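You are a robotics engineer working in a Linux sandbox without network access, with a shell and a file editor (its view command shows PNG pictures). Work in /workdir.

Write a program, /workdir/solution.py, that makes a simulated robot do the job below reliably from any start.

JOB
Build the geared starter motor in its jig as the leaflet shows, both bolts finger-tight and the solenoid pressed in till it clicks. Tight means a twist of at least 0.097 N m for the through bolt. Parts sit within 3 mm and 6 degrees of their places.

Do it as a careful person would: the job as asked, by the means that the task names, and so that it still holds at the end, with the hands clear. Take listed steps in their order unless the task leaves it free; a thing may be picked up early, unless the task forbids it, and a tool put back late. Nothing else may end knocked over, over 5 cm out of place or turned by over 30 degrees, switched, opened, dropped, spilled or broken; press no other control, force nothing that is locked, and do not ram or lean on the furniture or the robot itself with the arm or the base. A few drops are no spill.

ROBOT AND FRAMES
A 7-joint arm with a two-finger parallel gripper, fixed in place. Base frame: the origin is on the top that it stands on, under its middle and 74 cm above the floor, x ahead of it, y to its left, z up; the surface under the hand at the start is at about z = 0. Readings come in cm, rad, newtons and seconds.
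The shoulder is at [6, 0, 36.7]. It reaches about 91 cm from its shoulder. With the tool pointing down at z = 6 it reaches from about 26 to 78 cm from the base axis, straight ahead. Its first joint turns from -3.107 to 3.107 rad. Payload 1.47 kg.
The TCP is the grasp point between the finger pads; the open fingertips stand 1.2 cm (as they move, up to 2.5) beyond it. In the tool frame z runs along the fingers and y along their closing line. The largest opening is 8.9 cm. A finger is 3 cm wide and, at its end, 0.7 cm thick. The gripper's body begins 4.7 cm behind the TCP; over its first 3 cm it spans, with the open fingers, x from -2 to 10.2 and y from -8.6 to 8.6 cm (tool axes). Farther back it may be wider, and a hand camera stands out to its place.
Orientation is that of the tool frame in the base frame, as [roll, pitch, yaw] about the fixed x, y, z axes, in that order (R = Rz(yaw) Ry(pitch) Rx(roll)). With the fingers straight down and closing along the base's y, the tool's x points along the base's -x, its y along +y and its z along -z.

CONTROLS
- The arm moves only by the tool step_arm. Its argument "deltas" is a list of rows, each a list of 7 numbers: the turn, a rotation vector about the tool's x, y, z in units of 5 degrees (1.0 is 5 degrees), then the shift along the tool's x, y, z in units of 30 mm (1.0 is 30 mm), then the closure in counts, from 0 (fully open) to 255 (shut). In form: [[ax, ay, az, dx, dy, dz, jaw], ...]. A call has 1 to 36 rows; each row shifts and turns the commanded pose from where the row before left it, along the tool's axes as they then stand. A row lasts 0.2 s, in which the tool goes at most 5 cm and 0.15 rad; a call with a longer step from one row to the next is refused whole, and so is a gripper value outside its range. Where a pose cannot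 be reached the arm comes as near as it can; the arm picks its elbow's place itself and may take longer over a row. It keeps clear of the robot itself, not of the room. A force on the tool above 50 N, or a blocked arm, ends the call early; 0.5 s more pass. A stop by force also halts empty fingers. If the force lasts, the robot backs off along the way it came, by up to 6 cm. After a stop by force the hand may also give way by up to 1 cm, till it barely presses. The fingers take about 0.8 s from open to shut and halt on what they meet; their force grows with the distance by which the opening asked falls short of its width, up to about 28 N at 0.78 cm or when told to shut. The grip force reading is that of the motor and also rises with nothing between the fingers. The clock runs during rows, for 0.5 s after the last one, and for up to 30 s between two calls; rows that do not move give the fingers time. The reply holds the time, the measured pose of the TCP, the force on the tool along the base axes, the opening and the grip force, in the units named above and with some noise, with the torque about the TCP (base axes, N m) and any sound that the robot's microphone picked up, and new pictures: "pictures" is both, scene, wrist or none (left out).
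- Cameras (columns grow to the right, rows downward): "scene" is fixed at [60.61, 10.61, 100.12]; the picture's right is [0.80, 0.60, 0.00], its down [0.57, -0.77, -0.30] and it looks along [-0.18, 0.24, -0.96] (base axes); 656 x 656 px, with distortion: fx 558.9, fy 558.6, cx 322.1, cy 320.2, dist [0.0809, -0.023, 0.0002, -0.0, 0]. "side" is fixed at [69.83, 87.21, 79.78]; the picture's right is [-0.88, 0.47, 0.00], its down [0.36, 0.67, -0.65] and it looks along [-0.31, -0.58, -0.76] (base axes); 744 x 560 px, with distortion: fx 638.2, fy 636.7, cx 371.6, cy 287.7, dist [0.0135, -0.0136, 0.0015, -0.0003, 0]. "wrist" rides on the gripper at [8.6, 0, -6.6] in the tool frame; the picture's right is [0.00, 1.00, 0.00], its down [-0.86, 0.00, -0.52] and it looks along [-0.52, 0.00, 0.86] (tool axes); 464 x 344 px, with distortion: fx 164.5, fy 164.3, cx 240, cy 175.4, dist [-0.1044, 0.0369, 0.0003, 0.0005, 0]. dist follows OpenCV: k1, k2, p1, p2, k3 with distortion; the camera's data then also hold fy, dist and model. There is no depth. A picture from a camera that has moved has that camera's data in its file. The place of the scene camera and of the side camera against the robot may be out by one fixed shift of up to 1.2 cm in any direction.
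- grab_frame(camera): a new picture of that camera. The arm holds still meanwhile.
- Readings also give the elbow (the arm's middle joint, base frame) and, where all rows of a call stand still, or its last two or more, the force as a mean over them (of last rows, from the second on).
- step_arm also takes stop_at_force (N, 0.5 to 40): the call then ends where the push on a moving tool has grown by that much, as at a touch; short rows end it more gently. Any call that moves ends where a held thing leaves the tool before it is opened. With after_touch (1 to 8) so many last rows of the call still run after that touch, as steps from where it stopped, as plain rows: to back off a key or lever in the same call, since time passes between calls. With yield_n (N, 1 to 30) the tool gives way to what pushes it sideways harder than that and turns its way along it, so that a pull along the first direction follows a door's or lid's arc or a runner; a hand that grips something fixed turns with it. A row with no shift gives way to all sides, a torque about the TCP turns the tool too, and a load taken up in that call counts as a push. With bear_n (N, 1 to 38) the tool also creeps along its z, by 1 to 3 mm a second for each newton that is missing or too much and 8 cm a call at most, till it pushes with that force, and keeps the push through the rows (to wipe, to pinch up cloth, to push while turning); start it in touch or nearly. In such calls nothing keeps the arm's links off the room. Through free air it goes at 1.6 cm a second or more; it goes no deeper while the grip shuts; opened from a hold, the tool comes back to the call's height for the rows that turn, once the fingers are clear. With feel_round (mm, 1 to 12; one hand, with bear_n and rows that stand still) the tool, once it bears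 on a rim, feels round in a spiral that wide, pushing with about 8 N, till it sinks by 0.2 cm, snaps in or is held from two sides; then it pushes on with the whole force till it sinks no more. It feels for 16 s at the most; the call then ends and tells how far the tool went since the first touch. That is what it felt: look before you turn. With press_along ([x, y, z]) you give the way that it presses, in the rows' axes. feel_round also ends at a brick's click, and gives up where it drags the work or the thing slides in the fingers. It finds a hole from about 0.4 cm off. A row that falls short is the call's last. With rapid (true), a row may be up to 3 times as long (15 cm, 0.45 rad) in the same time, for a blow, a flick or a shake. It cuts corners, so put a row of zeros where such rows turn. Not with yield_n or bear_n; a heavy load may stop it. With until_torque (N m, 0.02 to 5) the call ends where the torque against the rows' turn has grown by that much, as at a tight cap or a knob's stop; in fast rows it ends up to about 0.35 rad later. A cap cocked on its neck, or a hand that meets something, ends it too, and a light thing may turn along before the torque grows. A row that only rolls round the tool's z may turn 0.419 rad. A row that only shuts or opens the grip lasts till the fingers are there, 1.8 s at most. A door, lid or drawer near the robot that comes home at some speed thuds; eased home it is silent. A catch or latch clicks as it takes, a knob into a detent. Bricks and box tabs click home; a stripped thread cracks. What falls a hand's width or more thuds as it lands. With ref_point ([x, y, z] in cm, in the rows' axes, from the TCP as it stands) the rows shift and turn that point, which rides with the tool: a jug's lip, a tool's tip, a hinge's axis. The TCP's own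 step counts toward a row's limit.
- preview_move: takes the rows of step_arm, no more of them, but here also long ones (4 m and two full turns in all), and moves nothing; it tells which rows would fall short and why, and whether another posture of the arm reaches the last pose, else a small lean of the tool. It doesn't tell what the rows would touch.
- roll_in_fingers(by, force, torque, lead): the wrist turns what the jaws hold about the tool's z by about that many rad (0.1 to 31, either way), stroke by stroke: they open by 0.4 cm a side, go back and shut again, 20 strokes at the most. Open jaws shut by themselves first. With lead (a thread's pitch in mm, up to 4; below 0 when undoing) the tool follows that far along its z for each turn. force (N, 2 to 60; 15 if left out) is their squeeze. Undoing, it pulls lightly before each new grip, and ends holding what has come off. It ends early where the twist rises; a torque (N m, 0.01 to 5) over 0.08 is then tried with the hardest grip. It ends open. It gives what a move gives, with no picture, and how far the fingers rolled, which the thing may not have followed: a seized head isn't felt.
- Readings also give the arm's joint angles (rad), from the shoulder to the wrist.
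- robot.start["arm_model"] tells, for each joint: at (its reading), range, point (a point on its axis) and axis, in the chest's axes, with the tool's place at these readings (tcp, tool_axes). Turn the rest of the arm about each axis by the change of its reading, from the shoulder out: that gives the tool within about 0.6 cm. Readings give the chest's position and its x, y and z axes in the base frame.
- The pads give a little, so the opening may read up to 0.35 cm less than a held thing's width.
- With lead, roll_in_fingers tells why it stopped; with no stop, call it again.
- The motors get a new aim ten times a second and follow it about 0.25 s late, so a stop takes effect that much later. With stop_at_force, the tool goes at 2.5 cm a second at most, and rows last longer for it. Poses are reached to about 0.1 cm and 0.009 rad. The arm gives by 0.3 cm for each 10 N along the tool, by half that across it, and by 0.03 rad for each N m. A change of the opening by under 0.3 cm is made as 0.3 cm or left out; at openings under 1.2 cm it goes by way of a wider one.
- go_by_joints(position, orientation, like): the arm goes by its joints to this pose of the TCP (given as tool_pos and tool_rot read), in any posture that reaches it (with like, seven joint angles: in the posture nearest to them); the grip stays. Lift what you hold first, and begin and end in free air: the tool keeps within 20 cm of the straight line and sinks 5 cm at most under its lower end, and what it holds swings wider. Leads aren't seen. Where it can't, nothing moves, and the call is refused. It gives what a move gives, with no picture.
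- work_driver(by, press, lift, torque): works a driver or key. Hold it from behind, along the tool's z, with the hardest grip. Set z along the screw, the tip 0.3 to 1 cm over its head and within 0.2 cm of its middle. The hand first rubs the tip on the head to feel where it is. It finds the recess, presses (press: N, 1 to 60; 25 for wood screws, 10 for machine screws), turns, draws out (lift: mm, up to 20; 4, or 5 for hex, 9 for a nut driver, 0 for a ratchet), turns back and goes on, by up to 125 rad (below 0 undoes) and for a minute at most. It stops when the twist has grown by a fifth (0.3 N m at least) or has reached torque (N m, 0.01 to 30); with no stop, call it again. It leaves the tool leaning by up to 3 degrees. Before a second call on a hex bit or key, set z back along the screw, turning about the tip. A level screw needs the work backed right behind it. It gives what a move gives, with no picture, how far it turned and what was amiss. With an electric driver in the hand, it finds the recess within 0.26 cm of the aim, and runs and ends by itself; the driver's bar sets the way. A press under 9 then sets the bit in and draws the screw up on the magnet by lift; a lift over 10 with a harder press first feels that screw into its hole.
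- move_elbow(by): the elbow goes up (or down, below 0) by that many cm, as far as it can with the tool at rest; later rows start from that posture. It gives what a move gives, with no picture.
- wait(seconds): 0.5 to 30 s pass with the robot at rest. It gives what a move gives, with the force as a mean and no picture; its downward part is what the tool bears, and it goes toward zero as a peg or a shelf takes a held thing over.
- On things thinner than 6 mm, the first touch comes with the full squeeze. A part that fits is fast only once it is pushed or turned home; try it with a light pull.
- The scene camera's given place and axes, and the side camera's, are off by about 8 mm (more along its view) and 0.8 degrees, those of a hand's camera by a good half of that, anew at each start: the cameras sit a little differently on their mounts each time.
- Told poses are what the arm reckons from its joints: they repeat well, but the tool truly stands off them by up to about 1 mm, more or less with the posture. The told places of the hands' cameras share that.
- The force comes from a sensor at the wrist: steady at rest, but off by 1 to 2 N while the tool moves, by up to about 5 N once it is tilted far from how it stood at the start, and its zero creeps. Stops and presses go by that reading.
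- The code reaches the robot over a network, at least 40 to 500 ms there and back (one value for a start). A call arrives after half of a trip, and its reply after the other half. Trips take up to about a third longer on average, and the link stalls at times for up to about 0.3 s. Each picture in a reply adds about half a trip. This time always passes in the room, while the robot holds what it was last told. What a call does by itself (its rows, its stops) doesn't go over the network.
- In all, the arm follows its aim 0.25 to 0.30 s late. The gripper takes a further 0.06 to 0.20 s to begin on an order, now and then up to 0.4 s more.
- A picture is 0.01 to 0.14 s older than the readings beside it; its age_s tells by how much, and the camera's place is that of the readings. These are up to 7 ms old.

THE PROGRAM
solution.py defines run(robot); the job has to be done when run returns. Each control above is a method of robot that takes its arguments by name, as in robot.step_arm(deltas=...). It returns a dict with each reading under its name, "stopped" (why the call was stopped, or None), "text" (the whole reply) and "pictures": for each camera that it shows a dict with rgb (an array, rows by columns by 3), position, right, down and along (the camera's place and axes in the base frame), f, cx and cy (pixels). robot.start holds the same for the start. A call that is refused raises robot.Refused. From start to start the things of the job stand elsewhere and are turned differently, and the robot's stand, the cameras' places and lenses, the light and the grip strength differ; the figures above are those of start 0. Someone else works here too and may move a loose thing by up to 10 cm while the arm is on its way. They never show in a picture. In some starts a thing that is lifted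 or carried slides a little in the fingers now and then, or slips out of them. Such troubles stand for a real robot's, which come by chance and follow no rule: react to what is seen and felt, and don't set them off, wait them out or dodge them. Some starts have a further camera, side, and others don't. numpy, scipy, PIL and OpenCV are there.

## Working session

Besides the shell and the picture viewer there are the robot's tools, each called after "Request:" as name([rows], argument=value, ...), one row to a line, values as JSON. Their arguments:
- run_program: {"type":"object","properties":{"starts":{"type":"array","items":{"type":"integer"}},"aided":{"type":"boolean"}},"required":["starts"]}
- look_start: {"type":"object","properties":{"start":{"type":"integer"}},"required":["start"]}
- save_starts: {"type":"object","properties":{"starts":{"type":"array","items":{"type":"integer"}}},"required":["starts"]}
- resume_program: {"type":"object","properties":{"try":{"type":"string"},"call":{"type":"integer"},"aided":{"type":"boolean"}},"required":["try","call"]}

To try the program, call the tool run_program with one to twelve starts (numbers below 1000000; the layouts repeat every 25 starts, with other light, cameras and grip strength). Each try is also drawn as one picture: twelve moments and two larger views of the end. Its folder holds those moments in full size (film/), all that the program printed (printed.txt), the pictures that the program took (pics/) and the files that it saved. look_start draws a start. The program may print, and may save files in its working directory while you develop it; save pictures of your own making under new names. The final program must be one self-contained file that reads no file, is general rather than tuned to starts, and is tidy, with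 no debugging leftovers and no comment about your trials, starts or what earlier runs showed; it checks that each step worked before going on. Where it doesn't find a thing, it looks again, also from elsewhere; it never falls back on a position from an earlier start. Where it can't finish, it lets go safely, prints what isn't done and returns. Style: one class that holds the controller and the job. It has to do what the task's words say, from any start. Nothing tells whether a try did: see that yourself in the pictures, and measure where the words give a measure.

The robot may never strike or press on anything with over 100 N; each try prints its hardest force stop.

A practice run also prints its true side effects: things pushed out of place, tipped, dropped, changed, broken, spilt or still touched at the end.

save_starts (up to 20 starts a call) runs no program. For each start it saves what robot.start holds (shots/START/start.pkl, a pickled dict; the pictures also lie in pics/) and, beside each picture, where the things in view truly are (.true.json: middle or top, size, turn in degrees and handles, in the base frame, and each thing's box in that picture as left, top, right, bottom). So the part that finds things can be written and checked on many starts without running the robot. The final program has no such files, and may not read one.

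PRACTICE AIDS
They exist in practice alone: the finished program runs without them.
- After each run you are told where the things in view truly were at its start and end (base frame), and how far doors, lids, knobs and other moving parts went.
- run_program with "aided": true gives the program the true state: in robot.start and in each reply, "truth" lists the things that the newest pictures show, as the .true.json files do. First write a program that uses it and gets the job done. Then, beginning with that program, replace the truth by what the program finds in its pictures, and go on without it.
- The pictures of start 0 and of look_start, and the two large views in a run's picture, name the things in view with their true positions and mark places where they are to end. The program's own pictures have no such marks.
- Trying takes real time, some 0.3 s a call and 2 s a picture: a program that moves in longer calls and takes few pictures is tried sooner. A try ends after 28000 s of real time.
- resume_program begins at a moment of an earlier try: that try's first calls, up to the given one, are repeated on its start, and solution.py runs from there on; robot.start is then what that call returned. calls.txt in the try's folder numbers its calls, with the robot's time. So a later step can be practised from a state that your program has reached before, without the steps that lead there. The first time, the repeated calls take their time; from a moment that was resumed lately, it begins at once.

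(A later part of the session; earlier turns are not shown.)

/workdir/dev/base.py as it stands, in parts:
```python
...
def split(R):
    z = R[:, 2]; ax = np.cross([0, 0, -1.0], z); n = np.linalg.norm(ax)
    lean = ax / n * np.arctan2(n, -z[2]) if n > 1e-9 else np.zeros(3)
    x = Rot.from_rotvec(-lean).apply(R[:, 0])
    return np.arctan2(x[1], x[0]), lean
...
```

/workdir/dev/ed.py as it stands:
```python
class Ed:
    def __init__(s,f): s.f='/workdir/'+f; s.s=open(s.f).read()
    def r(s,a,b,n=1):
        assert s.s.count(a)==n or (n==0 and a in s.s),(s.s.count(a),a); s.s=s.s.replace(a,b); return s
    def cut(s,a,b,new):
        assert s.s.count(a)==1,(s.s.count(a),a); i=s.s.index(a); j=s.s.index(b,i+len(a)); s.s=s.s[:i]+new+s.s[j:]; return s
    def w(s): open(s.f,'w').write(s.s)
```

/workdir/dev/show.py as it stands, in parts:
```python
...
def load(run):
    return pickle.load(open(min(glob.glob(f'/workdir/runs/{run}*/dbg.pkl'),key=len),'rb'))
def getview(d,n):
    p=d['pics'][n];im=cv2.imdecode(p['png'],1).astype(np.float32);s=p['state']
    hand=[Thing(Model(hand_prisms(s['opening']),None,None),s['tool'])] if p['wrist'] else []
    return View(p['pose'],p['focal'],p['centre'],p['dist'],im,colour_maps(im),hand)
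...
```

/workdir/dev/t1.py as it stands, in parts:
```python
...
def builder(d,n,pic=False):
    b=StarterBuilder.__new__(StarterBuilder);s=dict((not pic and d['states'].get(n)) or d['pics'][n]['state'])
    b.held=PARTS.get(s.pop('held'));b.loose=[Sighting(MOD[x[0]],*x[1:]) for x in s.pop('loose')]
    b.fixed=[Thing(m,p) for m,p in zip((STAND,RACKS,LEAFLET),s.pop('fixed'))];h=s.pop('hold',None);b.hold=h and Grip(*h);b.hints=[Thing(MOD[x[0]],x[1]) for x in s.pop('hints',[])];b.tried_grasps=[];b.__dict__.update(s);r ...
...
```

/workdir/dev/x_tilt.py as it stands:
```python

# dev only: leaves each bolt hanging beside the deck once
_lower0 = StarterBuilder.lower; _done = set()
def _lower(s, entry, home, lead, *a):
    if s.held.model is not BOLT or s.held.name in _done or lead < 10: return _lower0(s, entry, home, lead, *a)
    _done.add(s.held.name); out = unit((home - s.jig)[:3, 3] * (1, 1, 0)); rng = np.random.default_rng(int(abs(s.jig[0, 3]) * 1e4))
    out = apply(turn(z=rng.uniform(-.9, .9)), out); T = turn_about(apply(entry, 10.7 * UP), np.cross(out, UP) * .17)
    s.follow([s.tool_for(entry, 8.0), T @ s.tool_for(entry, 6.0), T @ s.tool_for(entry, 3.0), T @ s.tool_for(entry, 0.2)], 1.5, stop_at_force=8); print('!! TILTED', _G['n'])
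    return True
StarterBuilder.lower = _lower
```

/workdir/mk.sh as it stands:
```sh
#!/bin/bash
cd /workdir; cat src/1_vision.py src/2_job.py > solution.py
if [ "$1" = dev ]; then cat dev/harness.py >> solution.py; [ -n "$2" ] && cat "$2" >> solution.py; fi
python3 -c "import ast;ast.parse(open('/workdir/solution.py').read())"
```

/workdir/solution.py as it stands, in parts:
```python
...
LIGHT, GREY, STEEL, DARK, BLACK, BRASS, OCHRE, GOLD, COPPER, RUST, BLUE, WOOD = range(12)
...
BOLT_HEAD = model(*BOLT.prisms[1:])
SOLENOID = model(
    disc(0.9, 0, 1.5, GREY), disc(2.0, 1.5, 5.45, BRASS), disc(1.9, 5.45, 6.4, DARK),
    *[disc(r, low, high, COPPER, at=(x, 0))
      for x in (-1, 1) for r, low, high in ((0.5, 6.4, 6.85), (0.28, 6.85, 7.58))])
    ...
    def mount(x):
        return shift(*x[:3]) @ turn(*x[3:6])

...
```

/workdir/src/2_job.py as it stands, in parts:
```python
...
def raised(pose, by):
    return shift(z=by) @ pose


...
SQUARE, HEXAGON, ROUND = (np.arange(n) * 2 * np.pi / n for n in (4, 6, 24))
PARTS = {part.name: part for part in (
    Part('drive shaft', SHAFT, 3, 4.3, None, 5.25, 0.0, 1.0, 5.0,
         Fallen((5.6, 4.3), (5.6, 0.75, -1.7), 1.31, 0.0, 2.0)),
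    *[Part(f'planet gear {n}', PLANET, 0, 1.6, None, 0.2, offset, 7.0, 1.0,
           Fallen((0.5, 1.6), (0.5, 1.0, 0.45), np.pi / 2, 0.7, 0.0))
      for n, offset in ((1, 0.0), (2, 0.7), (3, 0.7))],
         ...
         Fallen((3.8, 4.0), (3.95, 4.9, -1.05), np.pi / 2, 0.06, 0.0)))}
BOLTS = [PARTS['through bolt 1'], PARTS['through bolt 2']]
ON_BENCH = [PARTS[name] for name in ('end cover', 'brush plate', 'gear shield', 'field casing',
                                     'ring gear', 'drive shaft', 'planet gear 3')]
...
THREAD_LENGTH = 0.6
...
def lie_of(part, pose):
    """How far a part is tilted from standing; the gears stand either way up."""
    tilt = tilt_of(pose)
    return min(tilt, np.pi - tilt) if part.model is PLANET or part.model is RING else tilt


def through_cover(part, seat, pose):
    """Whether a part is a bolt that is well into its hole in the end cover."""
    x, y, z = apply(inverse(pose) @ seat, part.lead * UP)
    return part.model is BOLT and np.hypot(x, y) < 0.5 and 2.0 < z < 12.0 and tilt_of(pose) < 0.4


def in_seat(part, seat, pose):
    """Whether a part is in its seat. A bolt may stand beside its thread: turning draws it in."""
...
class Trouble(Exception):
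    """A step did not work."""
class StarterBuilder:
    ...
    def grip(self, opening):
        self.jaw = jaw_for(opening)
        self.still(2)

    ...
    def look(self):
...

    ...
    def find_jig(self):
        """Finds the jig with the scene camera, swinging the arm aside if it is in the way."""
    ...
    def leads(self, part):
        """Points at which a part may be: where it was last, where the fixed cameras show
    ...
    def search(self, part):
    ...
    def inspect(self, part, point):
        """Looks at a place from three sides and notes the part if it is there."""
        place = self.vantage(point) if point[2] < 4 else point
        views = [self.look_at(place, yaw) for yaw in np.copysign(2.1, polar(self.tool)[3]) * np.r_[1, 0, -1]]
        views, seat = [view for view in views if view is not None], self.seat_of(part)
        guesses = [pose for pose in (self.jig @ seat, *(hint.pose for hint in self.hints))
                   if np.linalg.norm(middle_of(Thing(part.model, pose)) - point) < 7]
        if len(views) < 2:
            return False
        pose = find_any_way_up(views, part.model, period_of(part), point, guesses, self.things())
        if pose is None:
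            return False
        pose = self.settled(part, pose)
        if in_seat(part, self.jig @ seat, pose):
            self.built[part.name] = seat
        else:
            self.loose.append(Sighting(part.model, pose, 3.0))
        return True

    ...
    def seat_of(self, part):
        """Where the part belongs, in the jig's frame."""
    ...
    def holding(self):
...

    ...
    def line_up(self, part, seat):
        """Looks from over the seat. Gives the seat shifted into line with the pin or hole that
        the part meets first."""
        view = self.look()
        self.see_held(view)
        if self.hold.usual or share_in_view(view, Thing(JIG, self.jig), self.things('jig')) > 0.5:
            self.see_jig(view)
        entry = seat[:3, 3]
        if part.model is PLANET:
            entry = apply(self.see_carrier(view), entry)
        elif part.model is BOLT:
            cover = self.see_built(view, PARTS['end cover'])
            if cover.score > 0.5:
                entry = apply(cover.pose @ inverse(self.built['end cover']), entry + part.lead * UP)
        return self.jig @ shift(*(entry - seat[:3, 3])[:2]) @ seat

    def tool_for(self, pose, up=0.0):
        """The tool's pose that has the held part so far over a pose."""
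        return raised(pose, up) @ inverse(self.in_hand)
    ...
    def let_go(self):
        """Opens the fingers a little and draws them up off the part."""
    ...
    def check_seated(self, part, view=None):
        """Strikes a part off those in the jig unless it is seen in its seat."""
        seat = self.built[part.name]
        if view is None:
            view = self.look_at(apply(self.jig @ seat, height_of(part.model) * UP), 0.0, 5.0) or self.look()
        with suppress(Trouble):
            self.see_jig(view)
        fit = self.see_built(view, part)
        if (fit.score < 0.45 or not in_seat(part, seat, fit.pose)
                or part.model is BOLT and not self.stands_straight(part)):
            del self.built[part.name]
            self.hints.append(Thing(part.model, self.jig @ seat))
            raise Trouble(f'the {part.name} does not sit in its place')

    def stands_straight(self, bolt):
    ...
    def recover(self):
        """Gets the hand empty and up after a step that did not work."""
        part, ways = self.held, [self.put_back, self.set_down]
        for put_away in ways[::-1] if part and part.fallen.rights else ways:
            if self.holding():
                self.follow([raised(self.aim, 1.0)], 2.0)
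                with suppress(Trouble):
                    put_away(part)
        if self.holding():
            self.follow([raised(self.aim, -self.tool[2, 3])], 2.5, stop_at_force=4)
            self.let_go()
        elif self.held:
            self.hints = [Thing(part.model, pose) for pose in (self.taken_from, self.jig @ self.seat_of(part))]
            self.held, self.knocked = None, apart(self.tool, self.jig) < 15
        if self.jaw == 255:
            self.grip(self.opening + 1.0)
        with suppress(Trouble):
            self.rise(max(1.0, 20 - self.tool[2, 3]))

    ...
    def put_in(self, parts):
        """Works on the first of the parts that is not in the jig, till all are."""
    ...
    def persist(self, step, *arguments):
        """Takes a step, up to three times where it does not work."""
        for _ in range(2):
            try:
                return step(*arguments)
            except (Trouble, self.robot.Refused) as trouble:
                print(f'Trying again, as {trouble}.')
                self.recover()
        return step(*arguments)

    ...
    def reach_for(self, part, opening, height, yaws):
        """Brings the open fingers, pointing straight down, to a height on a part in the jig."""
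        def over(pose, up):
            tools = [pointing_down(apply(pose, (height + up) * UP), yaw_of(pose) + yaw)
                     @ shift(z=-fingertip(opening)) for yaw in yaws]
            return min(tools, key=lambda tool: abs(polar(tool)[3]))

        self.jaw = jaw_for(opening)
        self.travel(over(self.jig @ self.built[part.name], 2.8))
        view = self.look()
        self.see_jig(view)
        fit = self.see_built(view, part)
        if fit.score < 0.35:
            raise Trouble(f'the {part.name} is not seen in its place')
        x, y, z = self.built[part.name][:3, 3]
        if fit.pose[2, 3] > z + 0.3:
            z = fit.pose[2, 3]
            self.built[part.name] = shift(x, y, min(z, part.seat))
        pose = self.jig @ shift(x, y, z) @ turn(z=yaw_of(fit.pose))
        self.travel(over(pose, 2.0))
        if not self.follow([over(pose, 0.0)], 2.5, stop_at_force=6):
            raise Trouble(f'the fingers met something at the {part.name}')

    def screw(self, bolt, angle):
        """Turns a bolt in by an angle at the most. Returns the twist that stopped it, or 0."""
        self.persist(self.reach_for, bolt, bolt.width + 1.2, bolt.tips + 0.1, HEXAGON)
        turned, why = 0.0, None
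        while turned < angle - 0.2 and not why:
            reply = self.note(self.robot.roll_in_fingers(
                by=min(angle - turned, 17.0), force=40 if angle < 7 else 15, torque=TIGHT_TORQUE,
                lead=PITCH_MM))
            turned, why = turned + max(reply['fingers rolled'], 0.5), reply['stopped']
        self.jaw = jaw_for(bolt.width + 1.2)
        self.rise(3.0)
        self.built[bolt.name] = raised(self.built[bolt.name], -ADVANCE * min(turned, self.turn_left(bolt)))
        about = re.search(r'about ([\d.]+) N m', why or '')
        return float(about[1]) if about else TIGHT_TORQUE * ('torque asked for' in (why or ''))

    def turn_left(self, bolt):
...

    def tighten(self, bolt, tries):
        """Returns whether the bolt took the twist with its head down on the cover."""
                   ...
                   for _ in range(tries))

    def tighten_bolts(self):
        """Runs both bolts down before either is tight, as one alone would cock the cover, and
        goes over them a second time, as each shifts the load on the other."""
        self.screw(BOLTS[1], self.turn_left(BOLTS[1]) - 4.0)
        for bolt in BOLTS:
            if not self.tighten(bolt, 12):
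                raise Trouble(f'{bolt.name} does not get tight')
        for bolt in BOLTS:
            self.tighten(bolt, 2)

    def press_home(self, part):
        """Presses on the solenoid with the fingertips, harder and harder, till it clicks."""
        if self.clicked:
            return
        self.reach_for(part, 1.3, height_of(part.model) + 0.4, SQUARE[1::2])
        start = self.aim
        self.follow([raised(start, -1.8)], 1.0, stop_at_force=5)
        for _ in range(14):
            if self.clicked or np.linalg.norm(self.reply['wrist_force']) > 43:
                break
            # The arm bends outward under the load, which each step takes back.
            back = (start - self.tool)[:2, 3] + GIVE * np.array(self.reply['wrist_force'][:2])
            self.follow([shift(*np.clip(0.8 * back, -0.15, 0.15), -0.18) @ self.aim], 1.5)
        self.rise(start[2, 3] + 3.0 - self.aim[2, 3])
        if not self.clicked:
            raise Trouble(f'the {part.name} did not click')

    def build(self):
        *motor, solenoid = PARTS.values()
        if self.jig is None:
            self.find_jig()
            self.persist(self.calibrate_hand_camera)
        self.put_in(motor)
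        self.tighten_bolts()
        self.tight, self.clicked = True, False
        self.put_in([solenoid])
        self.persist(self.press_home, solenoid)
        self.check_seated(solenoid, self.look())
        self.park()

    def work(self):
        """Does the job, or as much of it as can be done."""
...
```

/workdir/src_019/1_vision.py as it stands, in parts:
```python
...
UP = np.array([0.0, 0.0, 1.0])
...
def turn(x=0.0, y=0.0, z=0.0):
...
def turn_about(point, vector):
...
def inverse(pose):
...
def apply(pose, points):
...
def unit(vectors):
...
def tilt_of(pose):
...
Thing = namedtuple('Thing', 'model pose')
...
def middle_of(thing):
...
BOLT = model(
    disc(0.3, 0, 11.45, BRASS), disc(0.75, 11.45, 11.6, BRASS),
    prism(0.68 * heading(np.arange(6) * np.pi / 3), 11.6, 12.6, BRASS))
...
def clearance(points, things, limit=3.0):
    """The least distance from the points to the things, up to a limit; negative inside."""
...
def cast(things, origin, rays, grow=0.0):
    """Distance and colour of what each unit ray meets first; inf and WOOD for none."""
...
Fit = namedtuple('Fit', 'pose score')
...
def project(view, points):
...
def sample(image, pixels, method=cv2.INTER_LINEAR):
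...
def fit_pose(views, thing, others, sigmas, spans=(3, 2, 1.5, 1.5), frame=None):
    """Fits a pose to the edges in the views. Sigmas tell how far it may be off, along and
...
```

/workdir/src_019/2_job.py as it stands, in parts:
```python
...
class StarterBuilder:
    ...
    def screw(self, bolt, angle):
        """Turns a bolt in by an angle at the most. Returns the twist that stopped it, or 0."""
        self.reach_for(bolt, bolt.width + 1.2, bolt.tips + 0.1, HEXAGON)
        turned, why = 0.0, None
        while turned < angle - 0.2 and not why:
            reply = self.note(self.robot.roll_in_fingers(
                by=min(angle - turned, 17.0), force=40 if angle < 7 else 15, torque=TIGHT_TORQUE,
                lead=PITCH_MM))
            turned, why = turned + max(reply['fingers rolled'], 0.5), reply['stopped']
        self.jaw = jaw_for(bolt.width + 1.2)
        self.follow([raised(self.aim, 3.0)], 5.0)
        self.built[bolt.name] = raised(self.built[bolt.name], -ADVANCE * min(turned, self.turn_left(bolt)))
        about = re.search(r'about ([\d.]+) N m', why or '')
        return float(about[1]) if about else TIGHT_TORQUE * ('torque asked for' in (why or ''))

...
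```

View /workdir/dev/a.png

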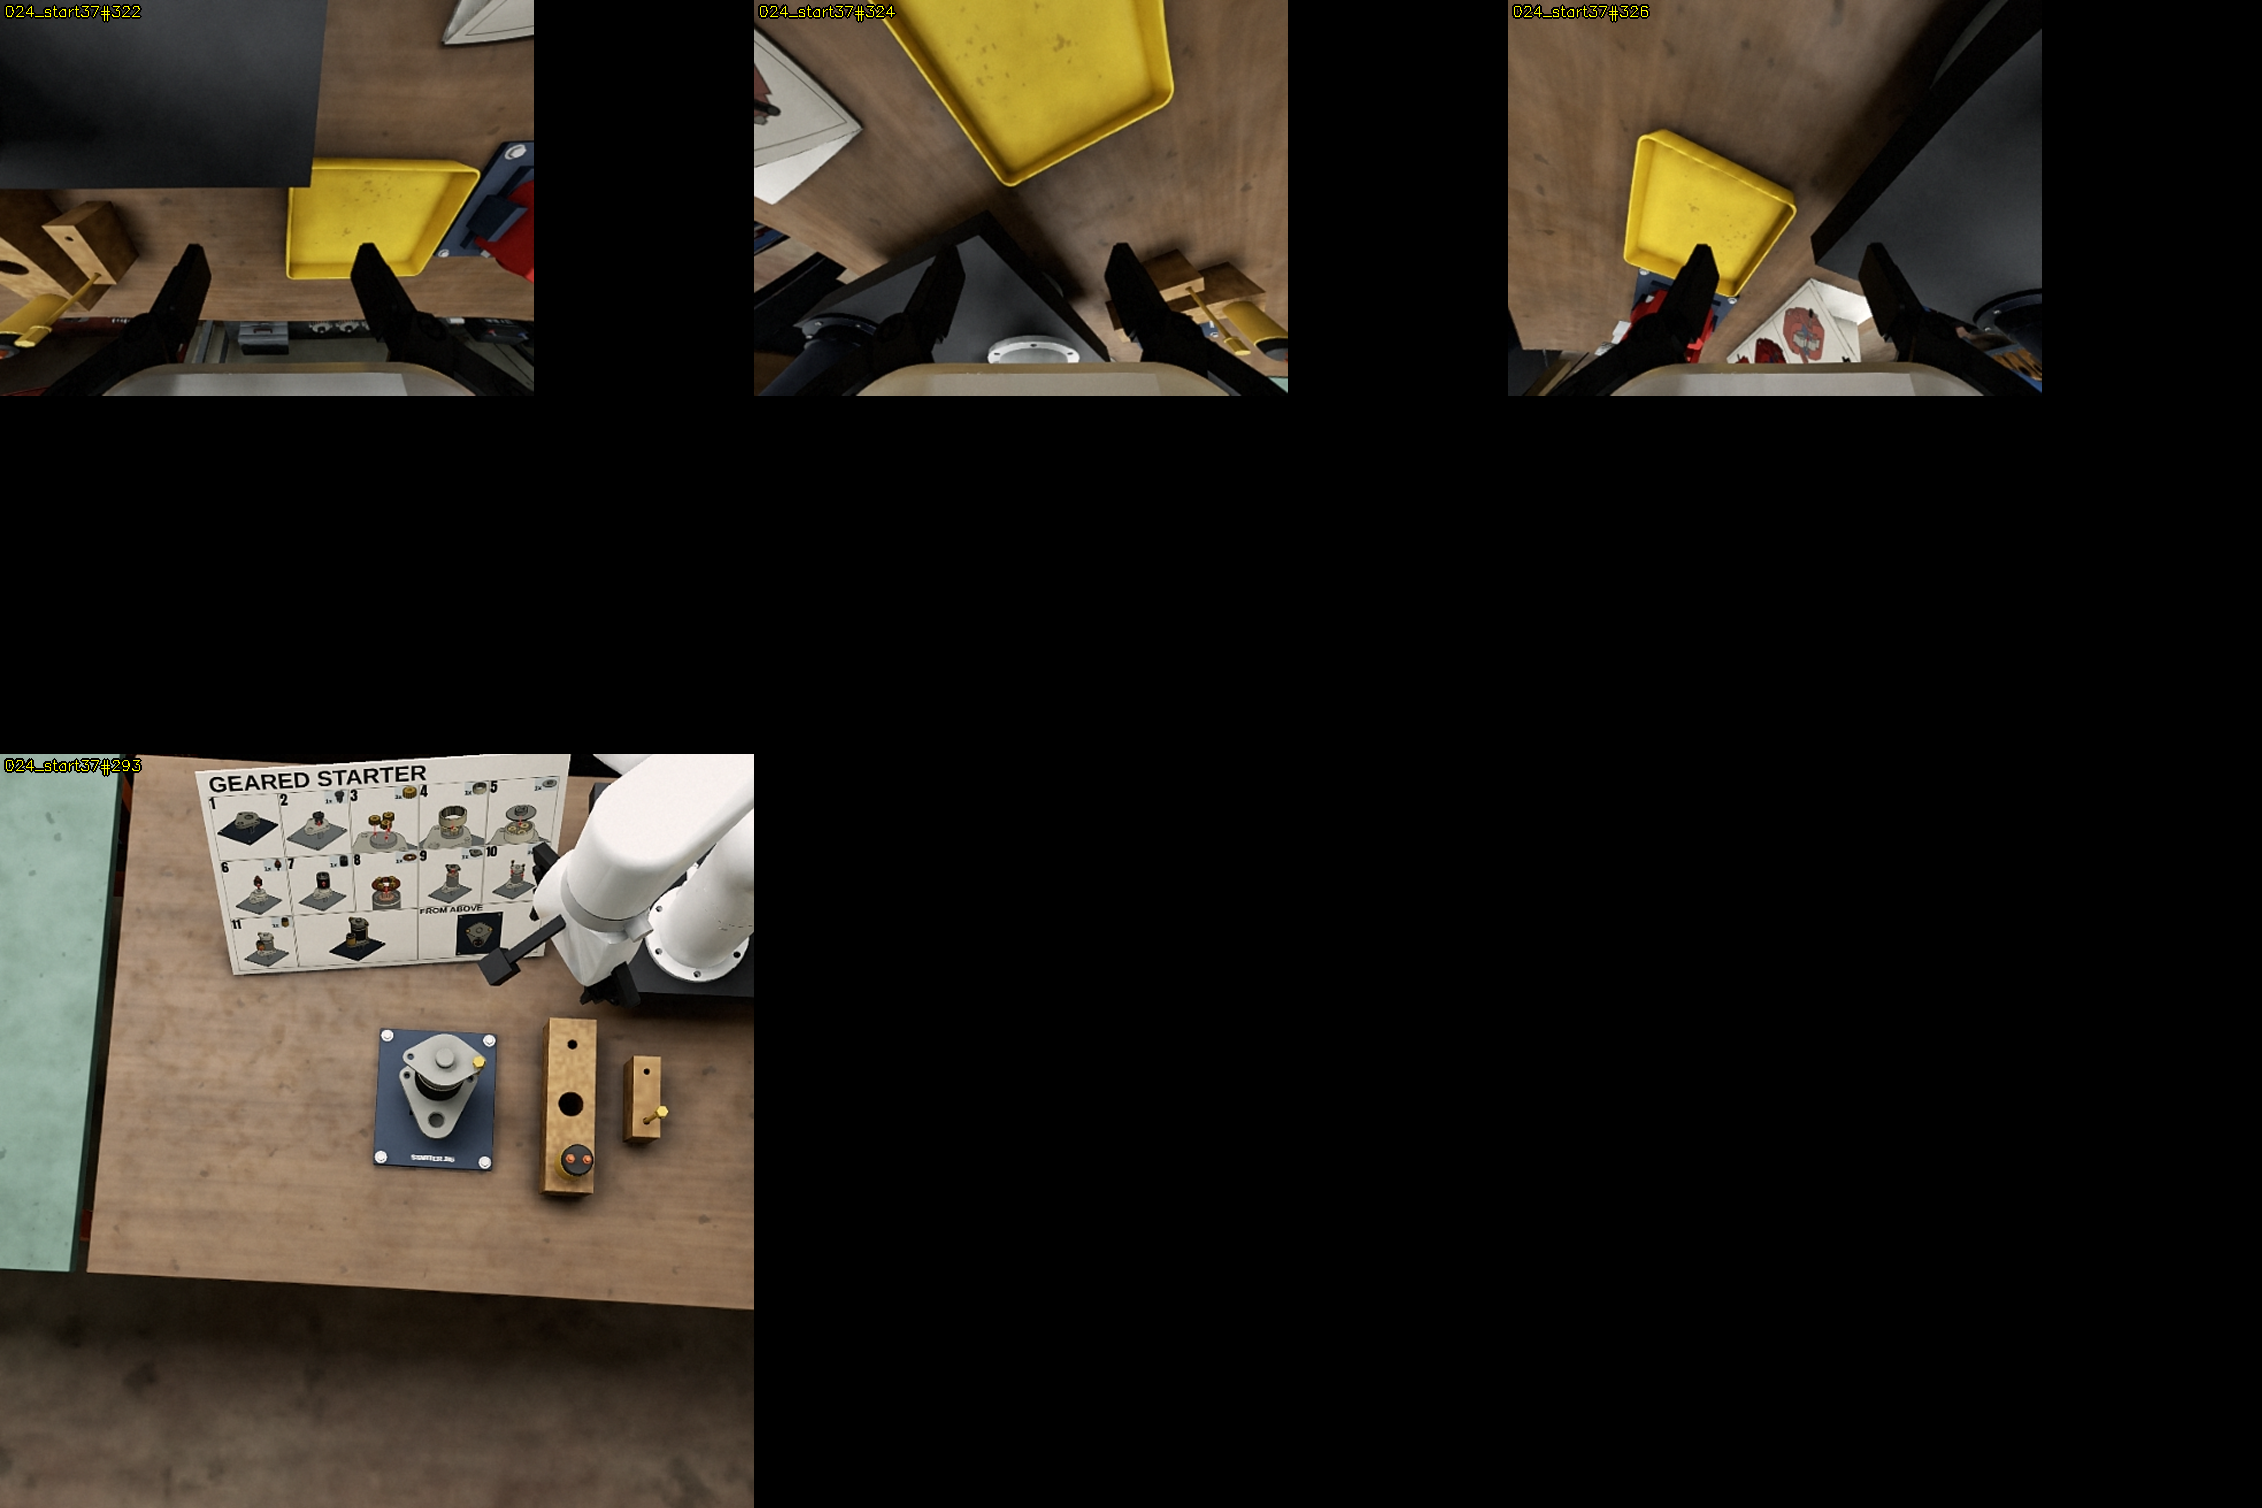

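```bash
cd /workdir
PYTHONPATH=dev python - <<'E'
from ed import Ed
Ed('src/1_vision.py').r('''def find_any_way_up(views''','''def scan_shank(views, pose, others):
    """Tilts a bolt about its head, so that its shank lies where the views have its colour."""
    line = np.arange(-0.24, 0.25, 0.012)
    poses = [turn_about(apply(pose, 12.1 * UP), (a, b, 0)) @ pose for a in line for b in line]
    points, scores = np.array([apply(pose, np.outer(np.arange(0.4, 9, 0.7), UP)) for pose in poses]), 0
    for view in views:
        sight = points - view.pose[:3, 3]
        cover = cast([*others, *view.hand], view.pose[:3, 3], unit(sight).reshape(-1, 3))[0]
        seen = cover.reshape(points.shape[:2]) > np.linalg.norm(sight, axis=-1)
        left, middle, right = (sample(view.maps[GOLD], project(view, points + side * unit(np.cross(sight, UP))))
                               for side in (-0.55, 0, 0.55))
        scores = scores + np.where(seen, middle - (left + right) / 3, 0.25).mean(1)
    return poses[scores.argmax()]


def find_any_way_up(views''').r('''        return apply(pose, shape.points)[:, 2].min() > -0.4 and min(gaps, default=np.inf) > 1.4
''','''        points = apply(pose, shape.points)
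        rests = min(points[:, 2].min(), clearance(points, others)) < 0.6
        return rests and points[:, 2].min() > -0.4 and min(gaps, default=np.inf) > 1.4
''').r('''        leads.append((Fit(pose, 0.36), True))
''','''        leads.append((Fit(pose, 0.36), True))
        if shape is BOLT:
            head = fit_pose(views, Thing(BOLT_HEAD, pose), others, [0.5, 0.5, 0.5, 0, 0, 0.2], (6, 4, 3, 2))
            leads.append((Fit(scan_shank(views, head.pose, others), 0.5), True))
''').w()
Ed('src/2_job.py').r("np.hypot(x, y) < 0.5 and 2.0 < z","np.hypot(x, y) < 1.1 and 2.0 < z").r(
"if abs(self.opening - grip.width) > 0.35:","if abs(self.opening - grip.width) > min(0.35, grip.width / 3):").w()
E
grep -h "w 0\.[3-7]" runs/02[1-4]*/printed.txt | grep -o " w 0\.[3-7][0-9]* 2" | sort | uniq -c
cat > dev/t_ins2.py <<'E'
# replays ALL inspect calls (also the False ones): t_ins2.py pattern [part or run:call]
from t1 import *
import re
cv2.setNumThreads(1)
from multiprocessing import Pool
np.set_printoptions(precision=2,suppress=True)
def cases(pat):
    for dd in sorted(glob.glob(f'/workdir/runs/{pat}*')):
        part=None
        for l in open(dd+'/printed.txt'):
            if m:=re.match('== search (.*) after',l): part=m[1]
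            if (m:=re.match(r'!! INSPECT (\d+) (\w+) \[([^]]*)\]',l)): yield dd.split('/')[-1],int(m[1]),part,m[2],[float(x) for x in m[3].split()]
def job(c):
    run,n,part,kind,pt=c;d=load(run);b=builder(d,max(k for k in d["pics"] if k<=n),True);P=PARTS[part];ns=sorted(k for k in d['pics'] if k<=n)[-3:];views=[getview(d,k) for k in ns if d['pics'][k]['wrist']]
    point=apply(b.jig,pt)+(kind=='at')*np.random.default_rng(n).normal(0,.5,3)
    T=[t for k in ns for t in d['pics'][k]['truth'] if part.startswith(t['name']) and np.linalg.norm(point-t['centre'])<7]
    t=min(T,key=lambda t:np.linalg.norm(point-t['centre'])) if T else None
    b.look_at=lambda *a,**k:views.pop(0) if views else None
    if not b.inspect(P,point): return c[:4],t and 'none'
    if t is None: return c[:4],'FALSE POSITIVE'
    seated=part in b.built;pose=b.jig@b.built[part] if seated else b.loose[-1].pose
    e=np.linalg.norm(middle_of(Thing(P.model,pose))-t['centre']);a=np.degrees(lie_of(P,pose));tt=np.degrees(lie_of(P,turn(x=np.radians(t['tilt']))))
    return c[:4],None if e<.3 and abs(a-tt)<3 else f'err {e:.2f} tilt {a:.0f}/{tt:.0f} seated {seated} z {t["centre"][2]}'
if __name__=='__main__':
    C=[c for p in sys.argv[1].split(',') for c in cases(p) if len(sys.argv)<3 or any(a in c[2] or a==f'{c[0]}:{c[1]}' for a in sys.argv[2:])]
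    if len(C)==1:
        f=fit_pose
        def g(*a,**k):
            r=f(*a,**k);print(middle_of(a[1]),round(np.degrees(tilt_of(a[1].pose))),'->',middle_of(Thing(a[1].model,r.pose)),round(np.degrees(tilt_of(r.pose))),round(r.score,2),round(sys._getframe(1).f_locals.get('lead',Fit(0,0)).score,2));return r
        find_any_way_up.__globals__['fit_pose']=g;print(job(C[0]))
    else: print(len(C),*[r for r in Pool(2).map(job,C,1) if r[1]],sep='\n')
E
cd dev; export OMP_NUM_THREADS=1 OPENBLAS_NUM_THREADS=1; time python t_ins2.py 021,022,023,024 bolt 2>&1 | cut -c1-150 | tail -30
```

```text
      7  w 0.3 2
      1  w 0.44 2
     44  w 0.56 2
      1  w 0.65 2
53
(('021_start6', 565, 'through bolt 1', 'at'), 'err 0.39 tilt 178/2 seated False z 6.3')
(('024_start31', 342, 'through bolt 2', 'at'), 'none')
(('024_start31', 370, 'through bolt 2', 'True'), 'err 0.54 tilt 0/5 seated True z 12.3')
(('024_start34', 342, 'through bolt 1', 'True'), 'err 0.41 tilt 0/4 seated True z 12.3')
(('024_start37', 398, 'through bolt 1', 'at'), 'none')
(('024_start37', 411, 'through bolt 1', 'at'), 'err 0.27 tilt 89/94 seated False z 1.1')
real	6m53.728s
user	12m46.493s
sys	0m4.381s
```

```bash
cd /workdir/dev; export OMP_NUM_THREADS=1 OPENBLAS_NUM_THREADS=1; (python t_ins2.py 021 021_start6:565 2>&1 | cut -c1-150 | tail -14) & (python t_ins2.py 024 024_start31:342 2>&1 | cut -c1-150 | tail -14 > /tmp/b.txt); wait; cat /tmp/b.txt; python t_ins2.py 024 024_start37:398 2>&1 | cut -c1-150 | tail -14; grep "INSPECT 398\|INSPECT 565" ../runs/024_start37/printed.txt ../runs/021_start6/printed.txt
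```

```text
[27.73 55.95  6.71] 0 -> [27.57 55.64  6.26] 0 0.63 0
[27.18 55.59  6.71] 0 -> [27.57 55.64  6.25] 0 0.61 0
[27.54 55.58  6.87] 1 -> [27.74 55.58  6.5 ] 1 0.51 0.66
[27.86 55.38  6.59] 176 -> [27.77 55.53  6.67] 178 0.67 0.58
[25.62 58.26  7.15] 32 -> [25.86 58.12  7.09] 30 0.24 0.53
[29.66 52.82  7.23] 34 -> [29.6  53.17  7.22] 33 0.2 0.52
[25.82 57.62  8.91] 137 -> [25.85 57.44  8.95] 138 0.16 0.39
[27.91 55.4   6.71] 0 -> [27.76 55.57  6.76] 2 0.44 0.36
[27.65 55.55  6.75] 3 -> [27.75 55.57  6.73] 2 0.45 0.5
[27.73 55.95  6.71] 0 -> [27.78 55.52  6.29] 2 0.66 0.36
[27.71 55.5   6.27] 2 -> [27.78 55.52  6.25] 2 0.71 0.5
[27.18 55.59  6.71] 0 -> [27.13 55.4   6.65] 2 0.4 0.36
[27.71 55.5   6.26] 2 -> [27.78 55.52  6.25] 2 0.7 0.5
(('021_start6', 565, 'through bolt 1', 'at'), 'err 0.39 tilt 178/2 seated False z 6.3')
[36.37 53.44  6.3 ] 0 -> [36.46 53.68  6.54] 0 0.15 0
[34.72 57.47  6.3 ] 0 -> [34.89 57.76  6.27] 0 0.18 0
[37.37 50.92 11.35] 119 -> [37.45 50.89 11.37] 119 0.28 0.48
[36.33 51.76  8.03] 81 -> [36.26 51.86  7.85] 81 0.29 0.43
[36.41 49.16  6.31] 146 -> [36.32 49.1   6.04] 147 0.36 0.51
[34.37 50.48 10.95] 112 -> [34.59 50.52 10.89] 112 0.31 0.34
[37.57 49.96 10.95] 159 -> [37.65 50.03 11.02] 158 0.21 0.18
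[33.07 53.44  6.3 ] 0 -> [33.13 53.41  6.43] 1 0.09 0.36
[34.04 52.51  6.53] 13 -> [34.07 52.48  6.37] 12 0.18 0.5
[36.37 53.44  6.3 ] 0 -> [36.13 54.09  6.45] 6 0.13 0.36
[35.77 52.31  6.75] 15 -> [35.79 52.42  6.9 ] 16 0.23 0.5
[34.72 57.47  6.3 ] 0 -> [34.69 57.4   6.25] 4 0.2 0.36
[35.51 56.39  6.47] 15 -> [35.37 56.43  6.36] 16 0.15 0.5
(('024_start31', 342, 'through bolt 2', 'at'), 'none')
[ 31.85 -27.82   4.21] 97 -> [ 31.48 -27.92   4.08] 93 0.35 0.57
[ 35.97 -30.9    2.25] 68 -> [ 35.85 -31.04   2.11] 69 0.37 0.57
[ 31.17 -26.82   5.37] 82 -> [ 31.29 -27.2    5.33] 80 0.15 0.52
[ 33.93 -27.9    6.09] 45 -> [ 34.18 -28.03   5.96] 43 0.12 0.5
[ 36.09 -28.22   6.97] 130 -> [ 35.97 -28.24   6.96] 133 0.21 0.49
(('024_start37', 398, 'through bolt 1', 'at'), 'none')
../runs/024_start37/printed.txt:!! INSPECT 398 at [  0.3 -10.4   1.2] tilt 95 err [-0.1 -0.   0.1] 94
../runs/021_start6/printed.txt:!! INSPECT 565 at [26.4  2.3  6.3] tilt 2 err [ 0.1 -0.1  0. ] 2
```

```bash
cd /workdir; grep "SEEN end cover" runs/02[1-4]*/printed.txt | awk '{print $NF, $1}' | sort -n | head -8; grep -c "nothing" runs/02[1-3]*/printed.txt | grep -v ":0"; grep -h "roll by" runs/023*/printed.txt | grep -o "stopped: .*" | cut -c1-50 | sort | uniq -c
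```

```text
0.2 runs/024_start37/printed.txt:
0.73 runs/023_start34/printed.txt:
0.75 runs/024_start34/printed.txt:
0.77 runs/024_start31/printed.txt:
0.78 runs/024_start37/printed.txt:
0.79 runs/023_start27/printed.txt:
0.79 runs/024_start31/printed.txt:
0.81 runs/023_start32/printed.txt:
runs/023_start32/printed.txt:1
      1 stopped: the jaws are shut, and hold nothing
     37 stopped: the twist at the wrist rose to the torque
```

```bash
cd /workdir; PYTHONPATH=dev python - <<'E'
from ed import Ed
Ed('src/1_vision.py').r("scan_shank(views, head.pose, others), 0.5), True))","scan_shank(views, head.pose, others), 0.6), True))").w()
Ed('src/2_job.py').r('''                entry = apply(cover.pose @ inverse(self.built['end cover']), entry + part.lead * UP)
''','''                entry = apply(cover.pose @ inverse(self.built['end cover']), entry + part.lead * UP)
            elif list(self.built)[-1] == 'end cover':
                self.knocked = True
                raise Trouble('the end cover has moved')
''').r('''            del self.built[part.name]
            self.hints.append(Thing(part.model, self.jig @ seat))
            raise Trouble(f'the {part.name} does not sit in its place')
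''','''            self.strike_off(part)
            raise Trouble(f'the {part.name} does not sit in its place')

    def strike_off(self, part):
        self.hints.append(Thing(part.model, self.jig @ self.built.pop(part.name)))
''').r('''        part, ways = self.held, [self.put_back, self.set_down]
''','''        part, ways = self.held, [self.put_back, self.set_down]
        if self.holding() and through_cover(part, self.jig @ self.seat_of(part), self.tool @ self.in_hand):
            self.let_go()
''').r('''        if in_seat(part, self.jig @ seat, pose):
            self.built[part.name] = seat
''','''        if in_seat(part, self.jig @ seat, pose):
            run_in = np.clip(part.seat - pose[2, 3], 0, THREAD_LENGTH * (part.model is BOLT))
            self.built[part.name] = raised(seat, -run_in)
''').r('''        about = re.search(''','''        if 'nothing' in (why or ''):
            self.check_seated(bolt)
        about = re.search(''').r('''        self.screw(BOLTS[1], self.turn_left(BOLTS[1]) - 4.0)
        for bolt in BOLTS:
            if not self.tighten(bolt, 12):
''','''        self.put_in(BOLTS)
        self.screw(BOLTS[1], self.turn_left(BOLTS[1]) - 4.0)
        for bolt in BOLTS:
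            if not self.tighten(bolt, 5):
                self.strike_off(bolt)
''').r('''        self.tighten_bolts()
''','''        self.persist(self.tighten_bolts)
''').r('''        if fit.score < 0.35:
            raise Trouble(f'the {part.name} is not seen in its place')
''','''        if fit.score < 0.35:
            self.strike_off(part)
            raise Trouble(f'the {part.name} is not seen in its place')
''').r('''self.persist(self.reach_for, bolt, bolt.width + 1.2, bolt.tips + 0.1, HEXAGON)''','''self.reach_for(bolt, bolt.width + 1.2, bolt.tips + 0.1, HEXAGON)''').r('''        if self.clicked:
            return
        self.reach_for''','''        self.put_in([part])
        if self.clicked:
            return
        self.reach_for''').r('''        self.put_in([solenoid])
        self.persist(self.press_home''','''        self.persist(self.press_home''').r('''up to three times where it does not work."""
        for _ in range(2):''','''up to five times where it does not work."""
        for _ in range(4):''').w()
E
cat dev/harness.py | cut -c1-220
```

```text
# ================================================================== DEV HARNESS
import pickle, traceback, functools, os, time
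np.set_printoptions(precision=3, suppress=True, linewidth=220)
_SKIP = ('t', 'tool_pos', 'tool_rot', 'wrist_force', 'torque', 'grip_width', 'gripper_force', 'joint angles', 'elbow', 'chest position', 'chest axes', 'taken', 'mean force')
_G = dict(n=0, truth=None, b=None, views=[], pic=0)
def _p6(T):
    l = swing(UP, T[:3, 2]); return np.r_[T[:3, 3], np.degrees(l[:2]), np.degrees(yaw_of(turn(*-l) @ T))].round(2)
class _Log:
    def __init__(s, r): s.r = r; s.start = r.start; s.Refused = r.Refused
    def __getattr__(s, name):
        f = getattr(s.r, name)
        def g(**k):
            try: o = f(**k)
            except s.Refused as e:
                print('   REFUSED', name, e); _G['n'] += 1; raise
            _G['n'] += 1
            if o.get('pictures'): _G['pic'] = _G['n']
            if o.get('truth') and o.get('pictures'): _G['truth'] = o['truth']
            a = {x: (len(y) if x == 'deltas' else np.round(y, 2).tolist() if isinstance(y, (list, float)) else y) for x, y in k.items() if x not in ('like', 'position', 'orientation')}
            ex = [l for l in o['text'].split('\n') if l.split(':')[0] not in _SKIP and not l.startswith('joints allow')]
            if 'tool_pos' in o:
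                print(f"  #{_G['n']} t{o['t']} {name[:4]}", *[f'{x[:4]}={y}' for x, y in a.items()], 'p', o['tool_pos'], 'F', o['wrist_force'], 'Tz', o['torque'][2], 'w', o['grip_width'], o['gripper_force'], 'e', round(o
            else: print(f"  #{_G['n']}", name, a, *ex)
            return o
        return g
def _wrapf(name, after):
    f = globals()[name]
    @functools.wraps(f)
    def g(*a, **k):
        r = f(*a, **k); after(r, *a, **k); return r
    globals()[name] = g
def _wrapm(name, after=None, before=None):
    f = getattr(StarterBuilder, name, None)
    if f is None: return
    def g(s, *a, **k):
        if before: before(s, *a, **k)
        try: r = f(s, *a, **k)
        except Trouble as e:
            if not getattr(e, 'told', 0): print('!! TROUBLE in', name, _G['n'], ':', e); e.told = 1
            raise
        if after: after(s, r, *a, **k)
        return r
    setattr(StarterBuilder, name, g)
def _mname(m):
    return next((p.name.rstrip(' 123') for p in PARTS.values() if p.model is m), 'jig' if m is JIG else 'through bolt' if m is BOLT_HEAD else '?')
def _fit_after(r, views, thing, others, sigmas, *a, **k):
    if views[0].focal[0] > 300 or _G.get('quiet'): return
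    n = _mname(thing.model); tr = ''
    c = apply(r.pose, (0, 0, thing.model.points[:, 2].max() / 2))
    T = [t for t in (_G['truth'] or []) if t['name'] == n]
    if T:
        t = min(T, key=lambda t: np.linalg.norm(c - t['centre'])); tr = f"truth {t['centre']} foot {t['foot_top_z'][0]} yaw {t['yaw']} tilt {t['tilt']}"
    print(f"    fit {n} {r.score:.2f}", _p6(r.pose), 'd', (r.pose[:3, 3] - thing.pose[:3, 3]).round(2), tr)
    _G['views'].append((_G['pic'], n, r.pose, r.score))
_wrapf('fit_pose', _fit_after)
_wrapf('calibrate', lambda r, *a: print('CAL mount', r[0][:3, 3], Rotation.from_matrix(r[0][:3, :3]).as_rotvec(), 'jig', _p6(r[1]), 'err', round(r[2], 3)))
_PICS = {}
def _state(s):
    d = {k: (v.copy() if isinstance(v, (dict, set, list)) else v) for k, v in s.__dict__.items() if k not in ('robot', 'reply', 'fixed', 'held', 'loose', 'hints', 'hold', 'first_pictures')}
    d['hold'] = s.hold and tuple(s.hold); d['hints'] = [(_mname(x.model), x.pose) for x in s.hints]
    d['loose'] = [(_mname(x.model), *x[1:]) for x in s.loose]
    d['fixed'] = [t.pose for t in s.fixed]; d['held'] = s.held and s.held.name
    return d
def _keep(s, v, *a, **k):
    _PICS[_G['n']] = dict(pose=v.pose, focal=v.focal, centre=v.centre, dist=v.dist, png=cv2.imencode('.png', v.image.astype(np.uint8))[1], wrist=bool(v.hand), state=_state(s), truth=_G['truth'])
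_wrapm('look', _keep); _wrapm('overview', _keep)
_STATES = {}
def _mark(tag):
    def f(s, part=None, *a, **k):
        print(f"== {tag} {part.name if part else ''} after call {_G['n']}"); _STATES[_G['n']] = _state(s)
    return f
for _n in ('pick', 'place', 'recover', 'screw', 'press_home', 'set_down', 'put_back', 'search'): _wrapm(_n, before=_mark(_n))
_wrapm('see_held', lambda s, r, *a, **k: print('    in hand', _p6(turn(x=np.pi) @ s.in_hand)))
_wrapm('plan_grasp', lambda s, r, p, seen: print('    grasp' if r[0].usual and r[1] else '!! GRASP', _G['n'], 'u' * r[0].usual, 'lean', round(np.degrees(np.arccos(-(seen.pose @ r[0].tool)[2, 2].clip(-1, 1))) * np.sign((s
def _loose(s, r, *a, **k):
    now = [(_mname(x.model), *_p6(x.pose).round(1).tolist(), round(x.score, 2)) for x in s.loose]; old = _G.get('loose', []); _G['loose'] = now
    df = lambda A, B: [a for a in A if not any(a[0] == b[0] and abs(a[1] - b[1]) + abs(a[2] - b[2]) < 3 for b in B)]
    if df(now, old) or df(old, now): print('LOOSE +', df(now, old), '-', df(old, now))
def _loose0(s, *a, **k): _G['loose'] = [(_mname(x.model), *_p6(x.pose).round(1).tolist(), round(x.score, 2)) for x in s.loose]
def _quiet(name):
    f = getattr(StarterBuilder, name)
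    def g(s, *a, **k):
        q = _G.get('quiet', 0); _G['quiet'] = 1
        if not q: _loose0(s)
        try: return f(s, *a, **k)
        finally:
            _G['quiet'] = q
            if not q and name != 'inspect': _loose(s, None)
    setattr(StarterBuilder, name, g)
_quiet('inspect'); _quiet('survey'); _quiet('review'); _quiet('calibrate_hand_camera')
def _inspected(s, r, part, point):
    T = [t for t in _G['truth'] or [] if part.name.startswith(t['name'])]
    t = min(T, key=lambda t: np.linalg.norm(point - t['centre'])) if T else None
    x = s.loose[-1] if r and part.name not in s.built else None
    if x: _G['views'].append((_G['pic'], _mname(x.model), x.pose, 1))
    print('!! INSPECT', _G['n'], *(('at', apply(inverse(s.jig), middle_of(x)).round(1), 'tilt', round(np.degrees(tilt_of(x.pose))), 'err', t and (middle_of(x) - t['centre']).round(1), t and t['tilt']) if x else (r, apply
_wrapm('inspect', _inspected)
def _true_in_hand(s, *a, **k):
    if not s.held: return
    c = middle_of(Thing(s.held.model, s.tool @ s.in_hand)); T = [t for t in _G['truth'] or [] if s.held.name.startswith(t['name'])]
    if T:
        t = min(T, key=lambda t: np.linalg.norm(c - t['centre'])); d = (t['centre'] - c) @ s.tool[:3, :3]
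        e = round(np.degrees(tilt_of(s.tool @ s.in_hand)))
        if np.linalg.norm(d) > .22 or min(abs(t['tilt'] - e), abs(180 - t['tilt'] - e)) > 1: print('!! SLID', s.held.name, 'call', _G['n'], d.round(2), 'tilt', t['tilt'], e)
_wrapm('see_held', before=_true_in_hand)
_wrapm('lower', lambda s, r, e, h, *a, **k: print('    GAP', round((s.tool @ s.in_hand)[2, 3] - h[2, 3], 2), 'off', ((s.tool @ s.in_hand)[:2, 3] - h[:2, 3]).round(2)))
_wrapm('see_built', lambda s, r, v, p, *a, **k: print('    SEEN', p.name, _p6(r.pose), round(r.score, 2)))
_wrapm('shank_in_view', lambda s, r, *a: print('    shank' if r > .9 else '!! SHANK', _G['n'], round(r, 2)))
_wrapm('see_carrier', lambda s, r, *a, **k: print('    carrier', round(np.degrees(yaw_of(r)), 1), [t['yaw'] for t in _G['truth'] or [] if t['name'] == 'drive shaft']))
def _restore(b, d):
    d = dict(d); b.held = PARTS.get(d.pop('held')); b.loose = [Sighting(next(p.model for p in PARTS.values() if p.name.startswith(x[0])), *x[1:]) for x in d.pop('loose')]; [d.pop(k, 0) for k in ('tool', 'opening', 'aim',
    h = d.pop('hold', None); b.hold = h and Grip(*h); b.hints = [Thing(next(p.model for p in PARTS.values() if p.name.startswith(x[0])), x[1]) for x in d.pop('hints', [])]; b.first_pictures = {'scene': None}
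    b.fixed = [Thing(m, p) for m, p in zip((STAND, RACKS, LEAFLET), d.pop('fixed'))]; b.__dict__.update(d)
def _main(b): b.work()
def run(robot):
    b = StarterBuilder(_Log(robot)); _G['b'] = b; t0 = time.process_time()
    try: _main(b)
    except Exception: print('!! CRASH', *[l for l in traceback.format_exc().split('\n') if '^^' not in l and '~~' not in l][-8:], sep='\n')
    finally:
        pickle.dump(dict(pics=_PICS, fits=_G['views'], states=_STATES), open('dbg.pkl', 'wb'))
    print('END cpu', round(time.process_time() - t0)); print(' ' * 3000)
```

```bash
cd /workdir; PYTHONPATH=dev python - <<'E'
from ed import Ed
Ed('src/2_job.py').r('''BOLTS = [PARTS['through bolt 1'], PARTS['through bolt 2']]
''','''MOTOR = [part for part in PARTS.values() if part.model is not SOLENOID]
BOLTS = [part for part in MOTOR if part.model is BOLT]
''').r("        self.put_in(BOLTS)\n","        self.put_in(MOTOR)\n").r('''        *motor, solenoid = PARTS.values()
        if self.jig is None:
            self.find_jig()
            self.persist(self.calibrate_hand_camera)
        self.put_in(motor)
''','''        self.find_jig()
        self.persist(self.calibrate_hand_camera)
        self.put_in(MOTOR)
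''').r('''        self.persist(self.press_home, solenoid)
        self.check_seated(solenoid, self.look())
''','''        self.persist(self.press_home, PARTS['solenoid'])
''').r('''            raise Trouble(f'the {part.name} did not click')
''','''            raise Trouble(f'the {part.name} did not click')
        self.check_seated(part, self.look())
''').w()
Ed('dev/x_tilt.py').r("or lead < 10:","or lead < 10 or int(abs(s.mount[0, 3]) * 1e5) % 2 == int(s.held.name[-1]) % 2:").w()
E
./mk.sh dev dev/x_tilt.py; python -m pyflakes solution.py 2>&1 | head -5; python -c "import ast;ast.parse(open('solution.py').read())"
```

```text
python3.13: No module named pyflakes
```

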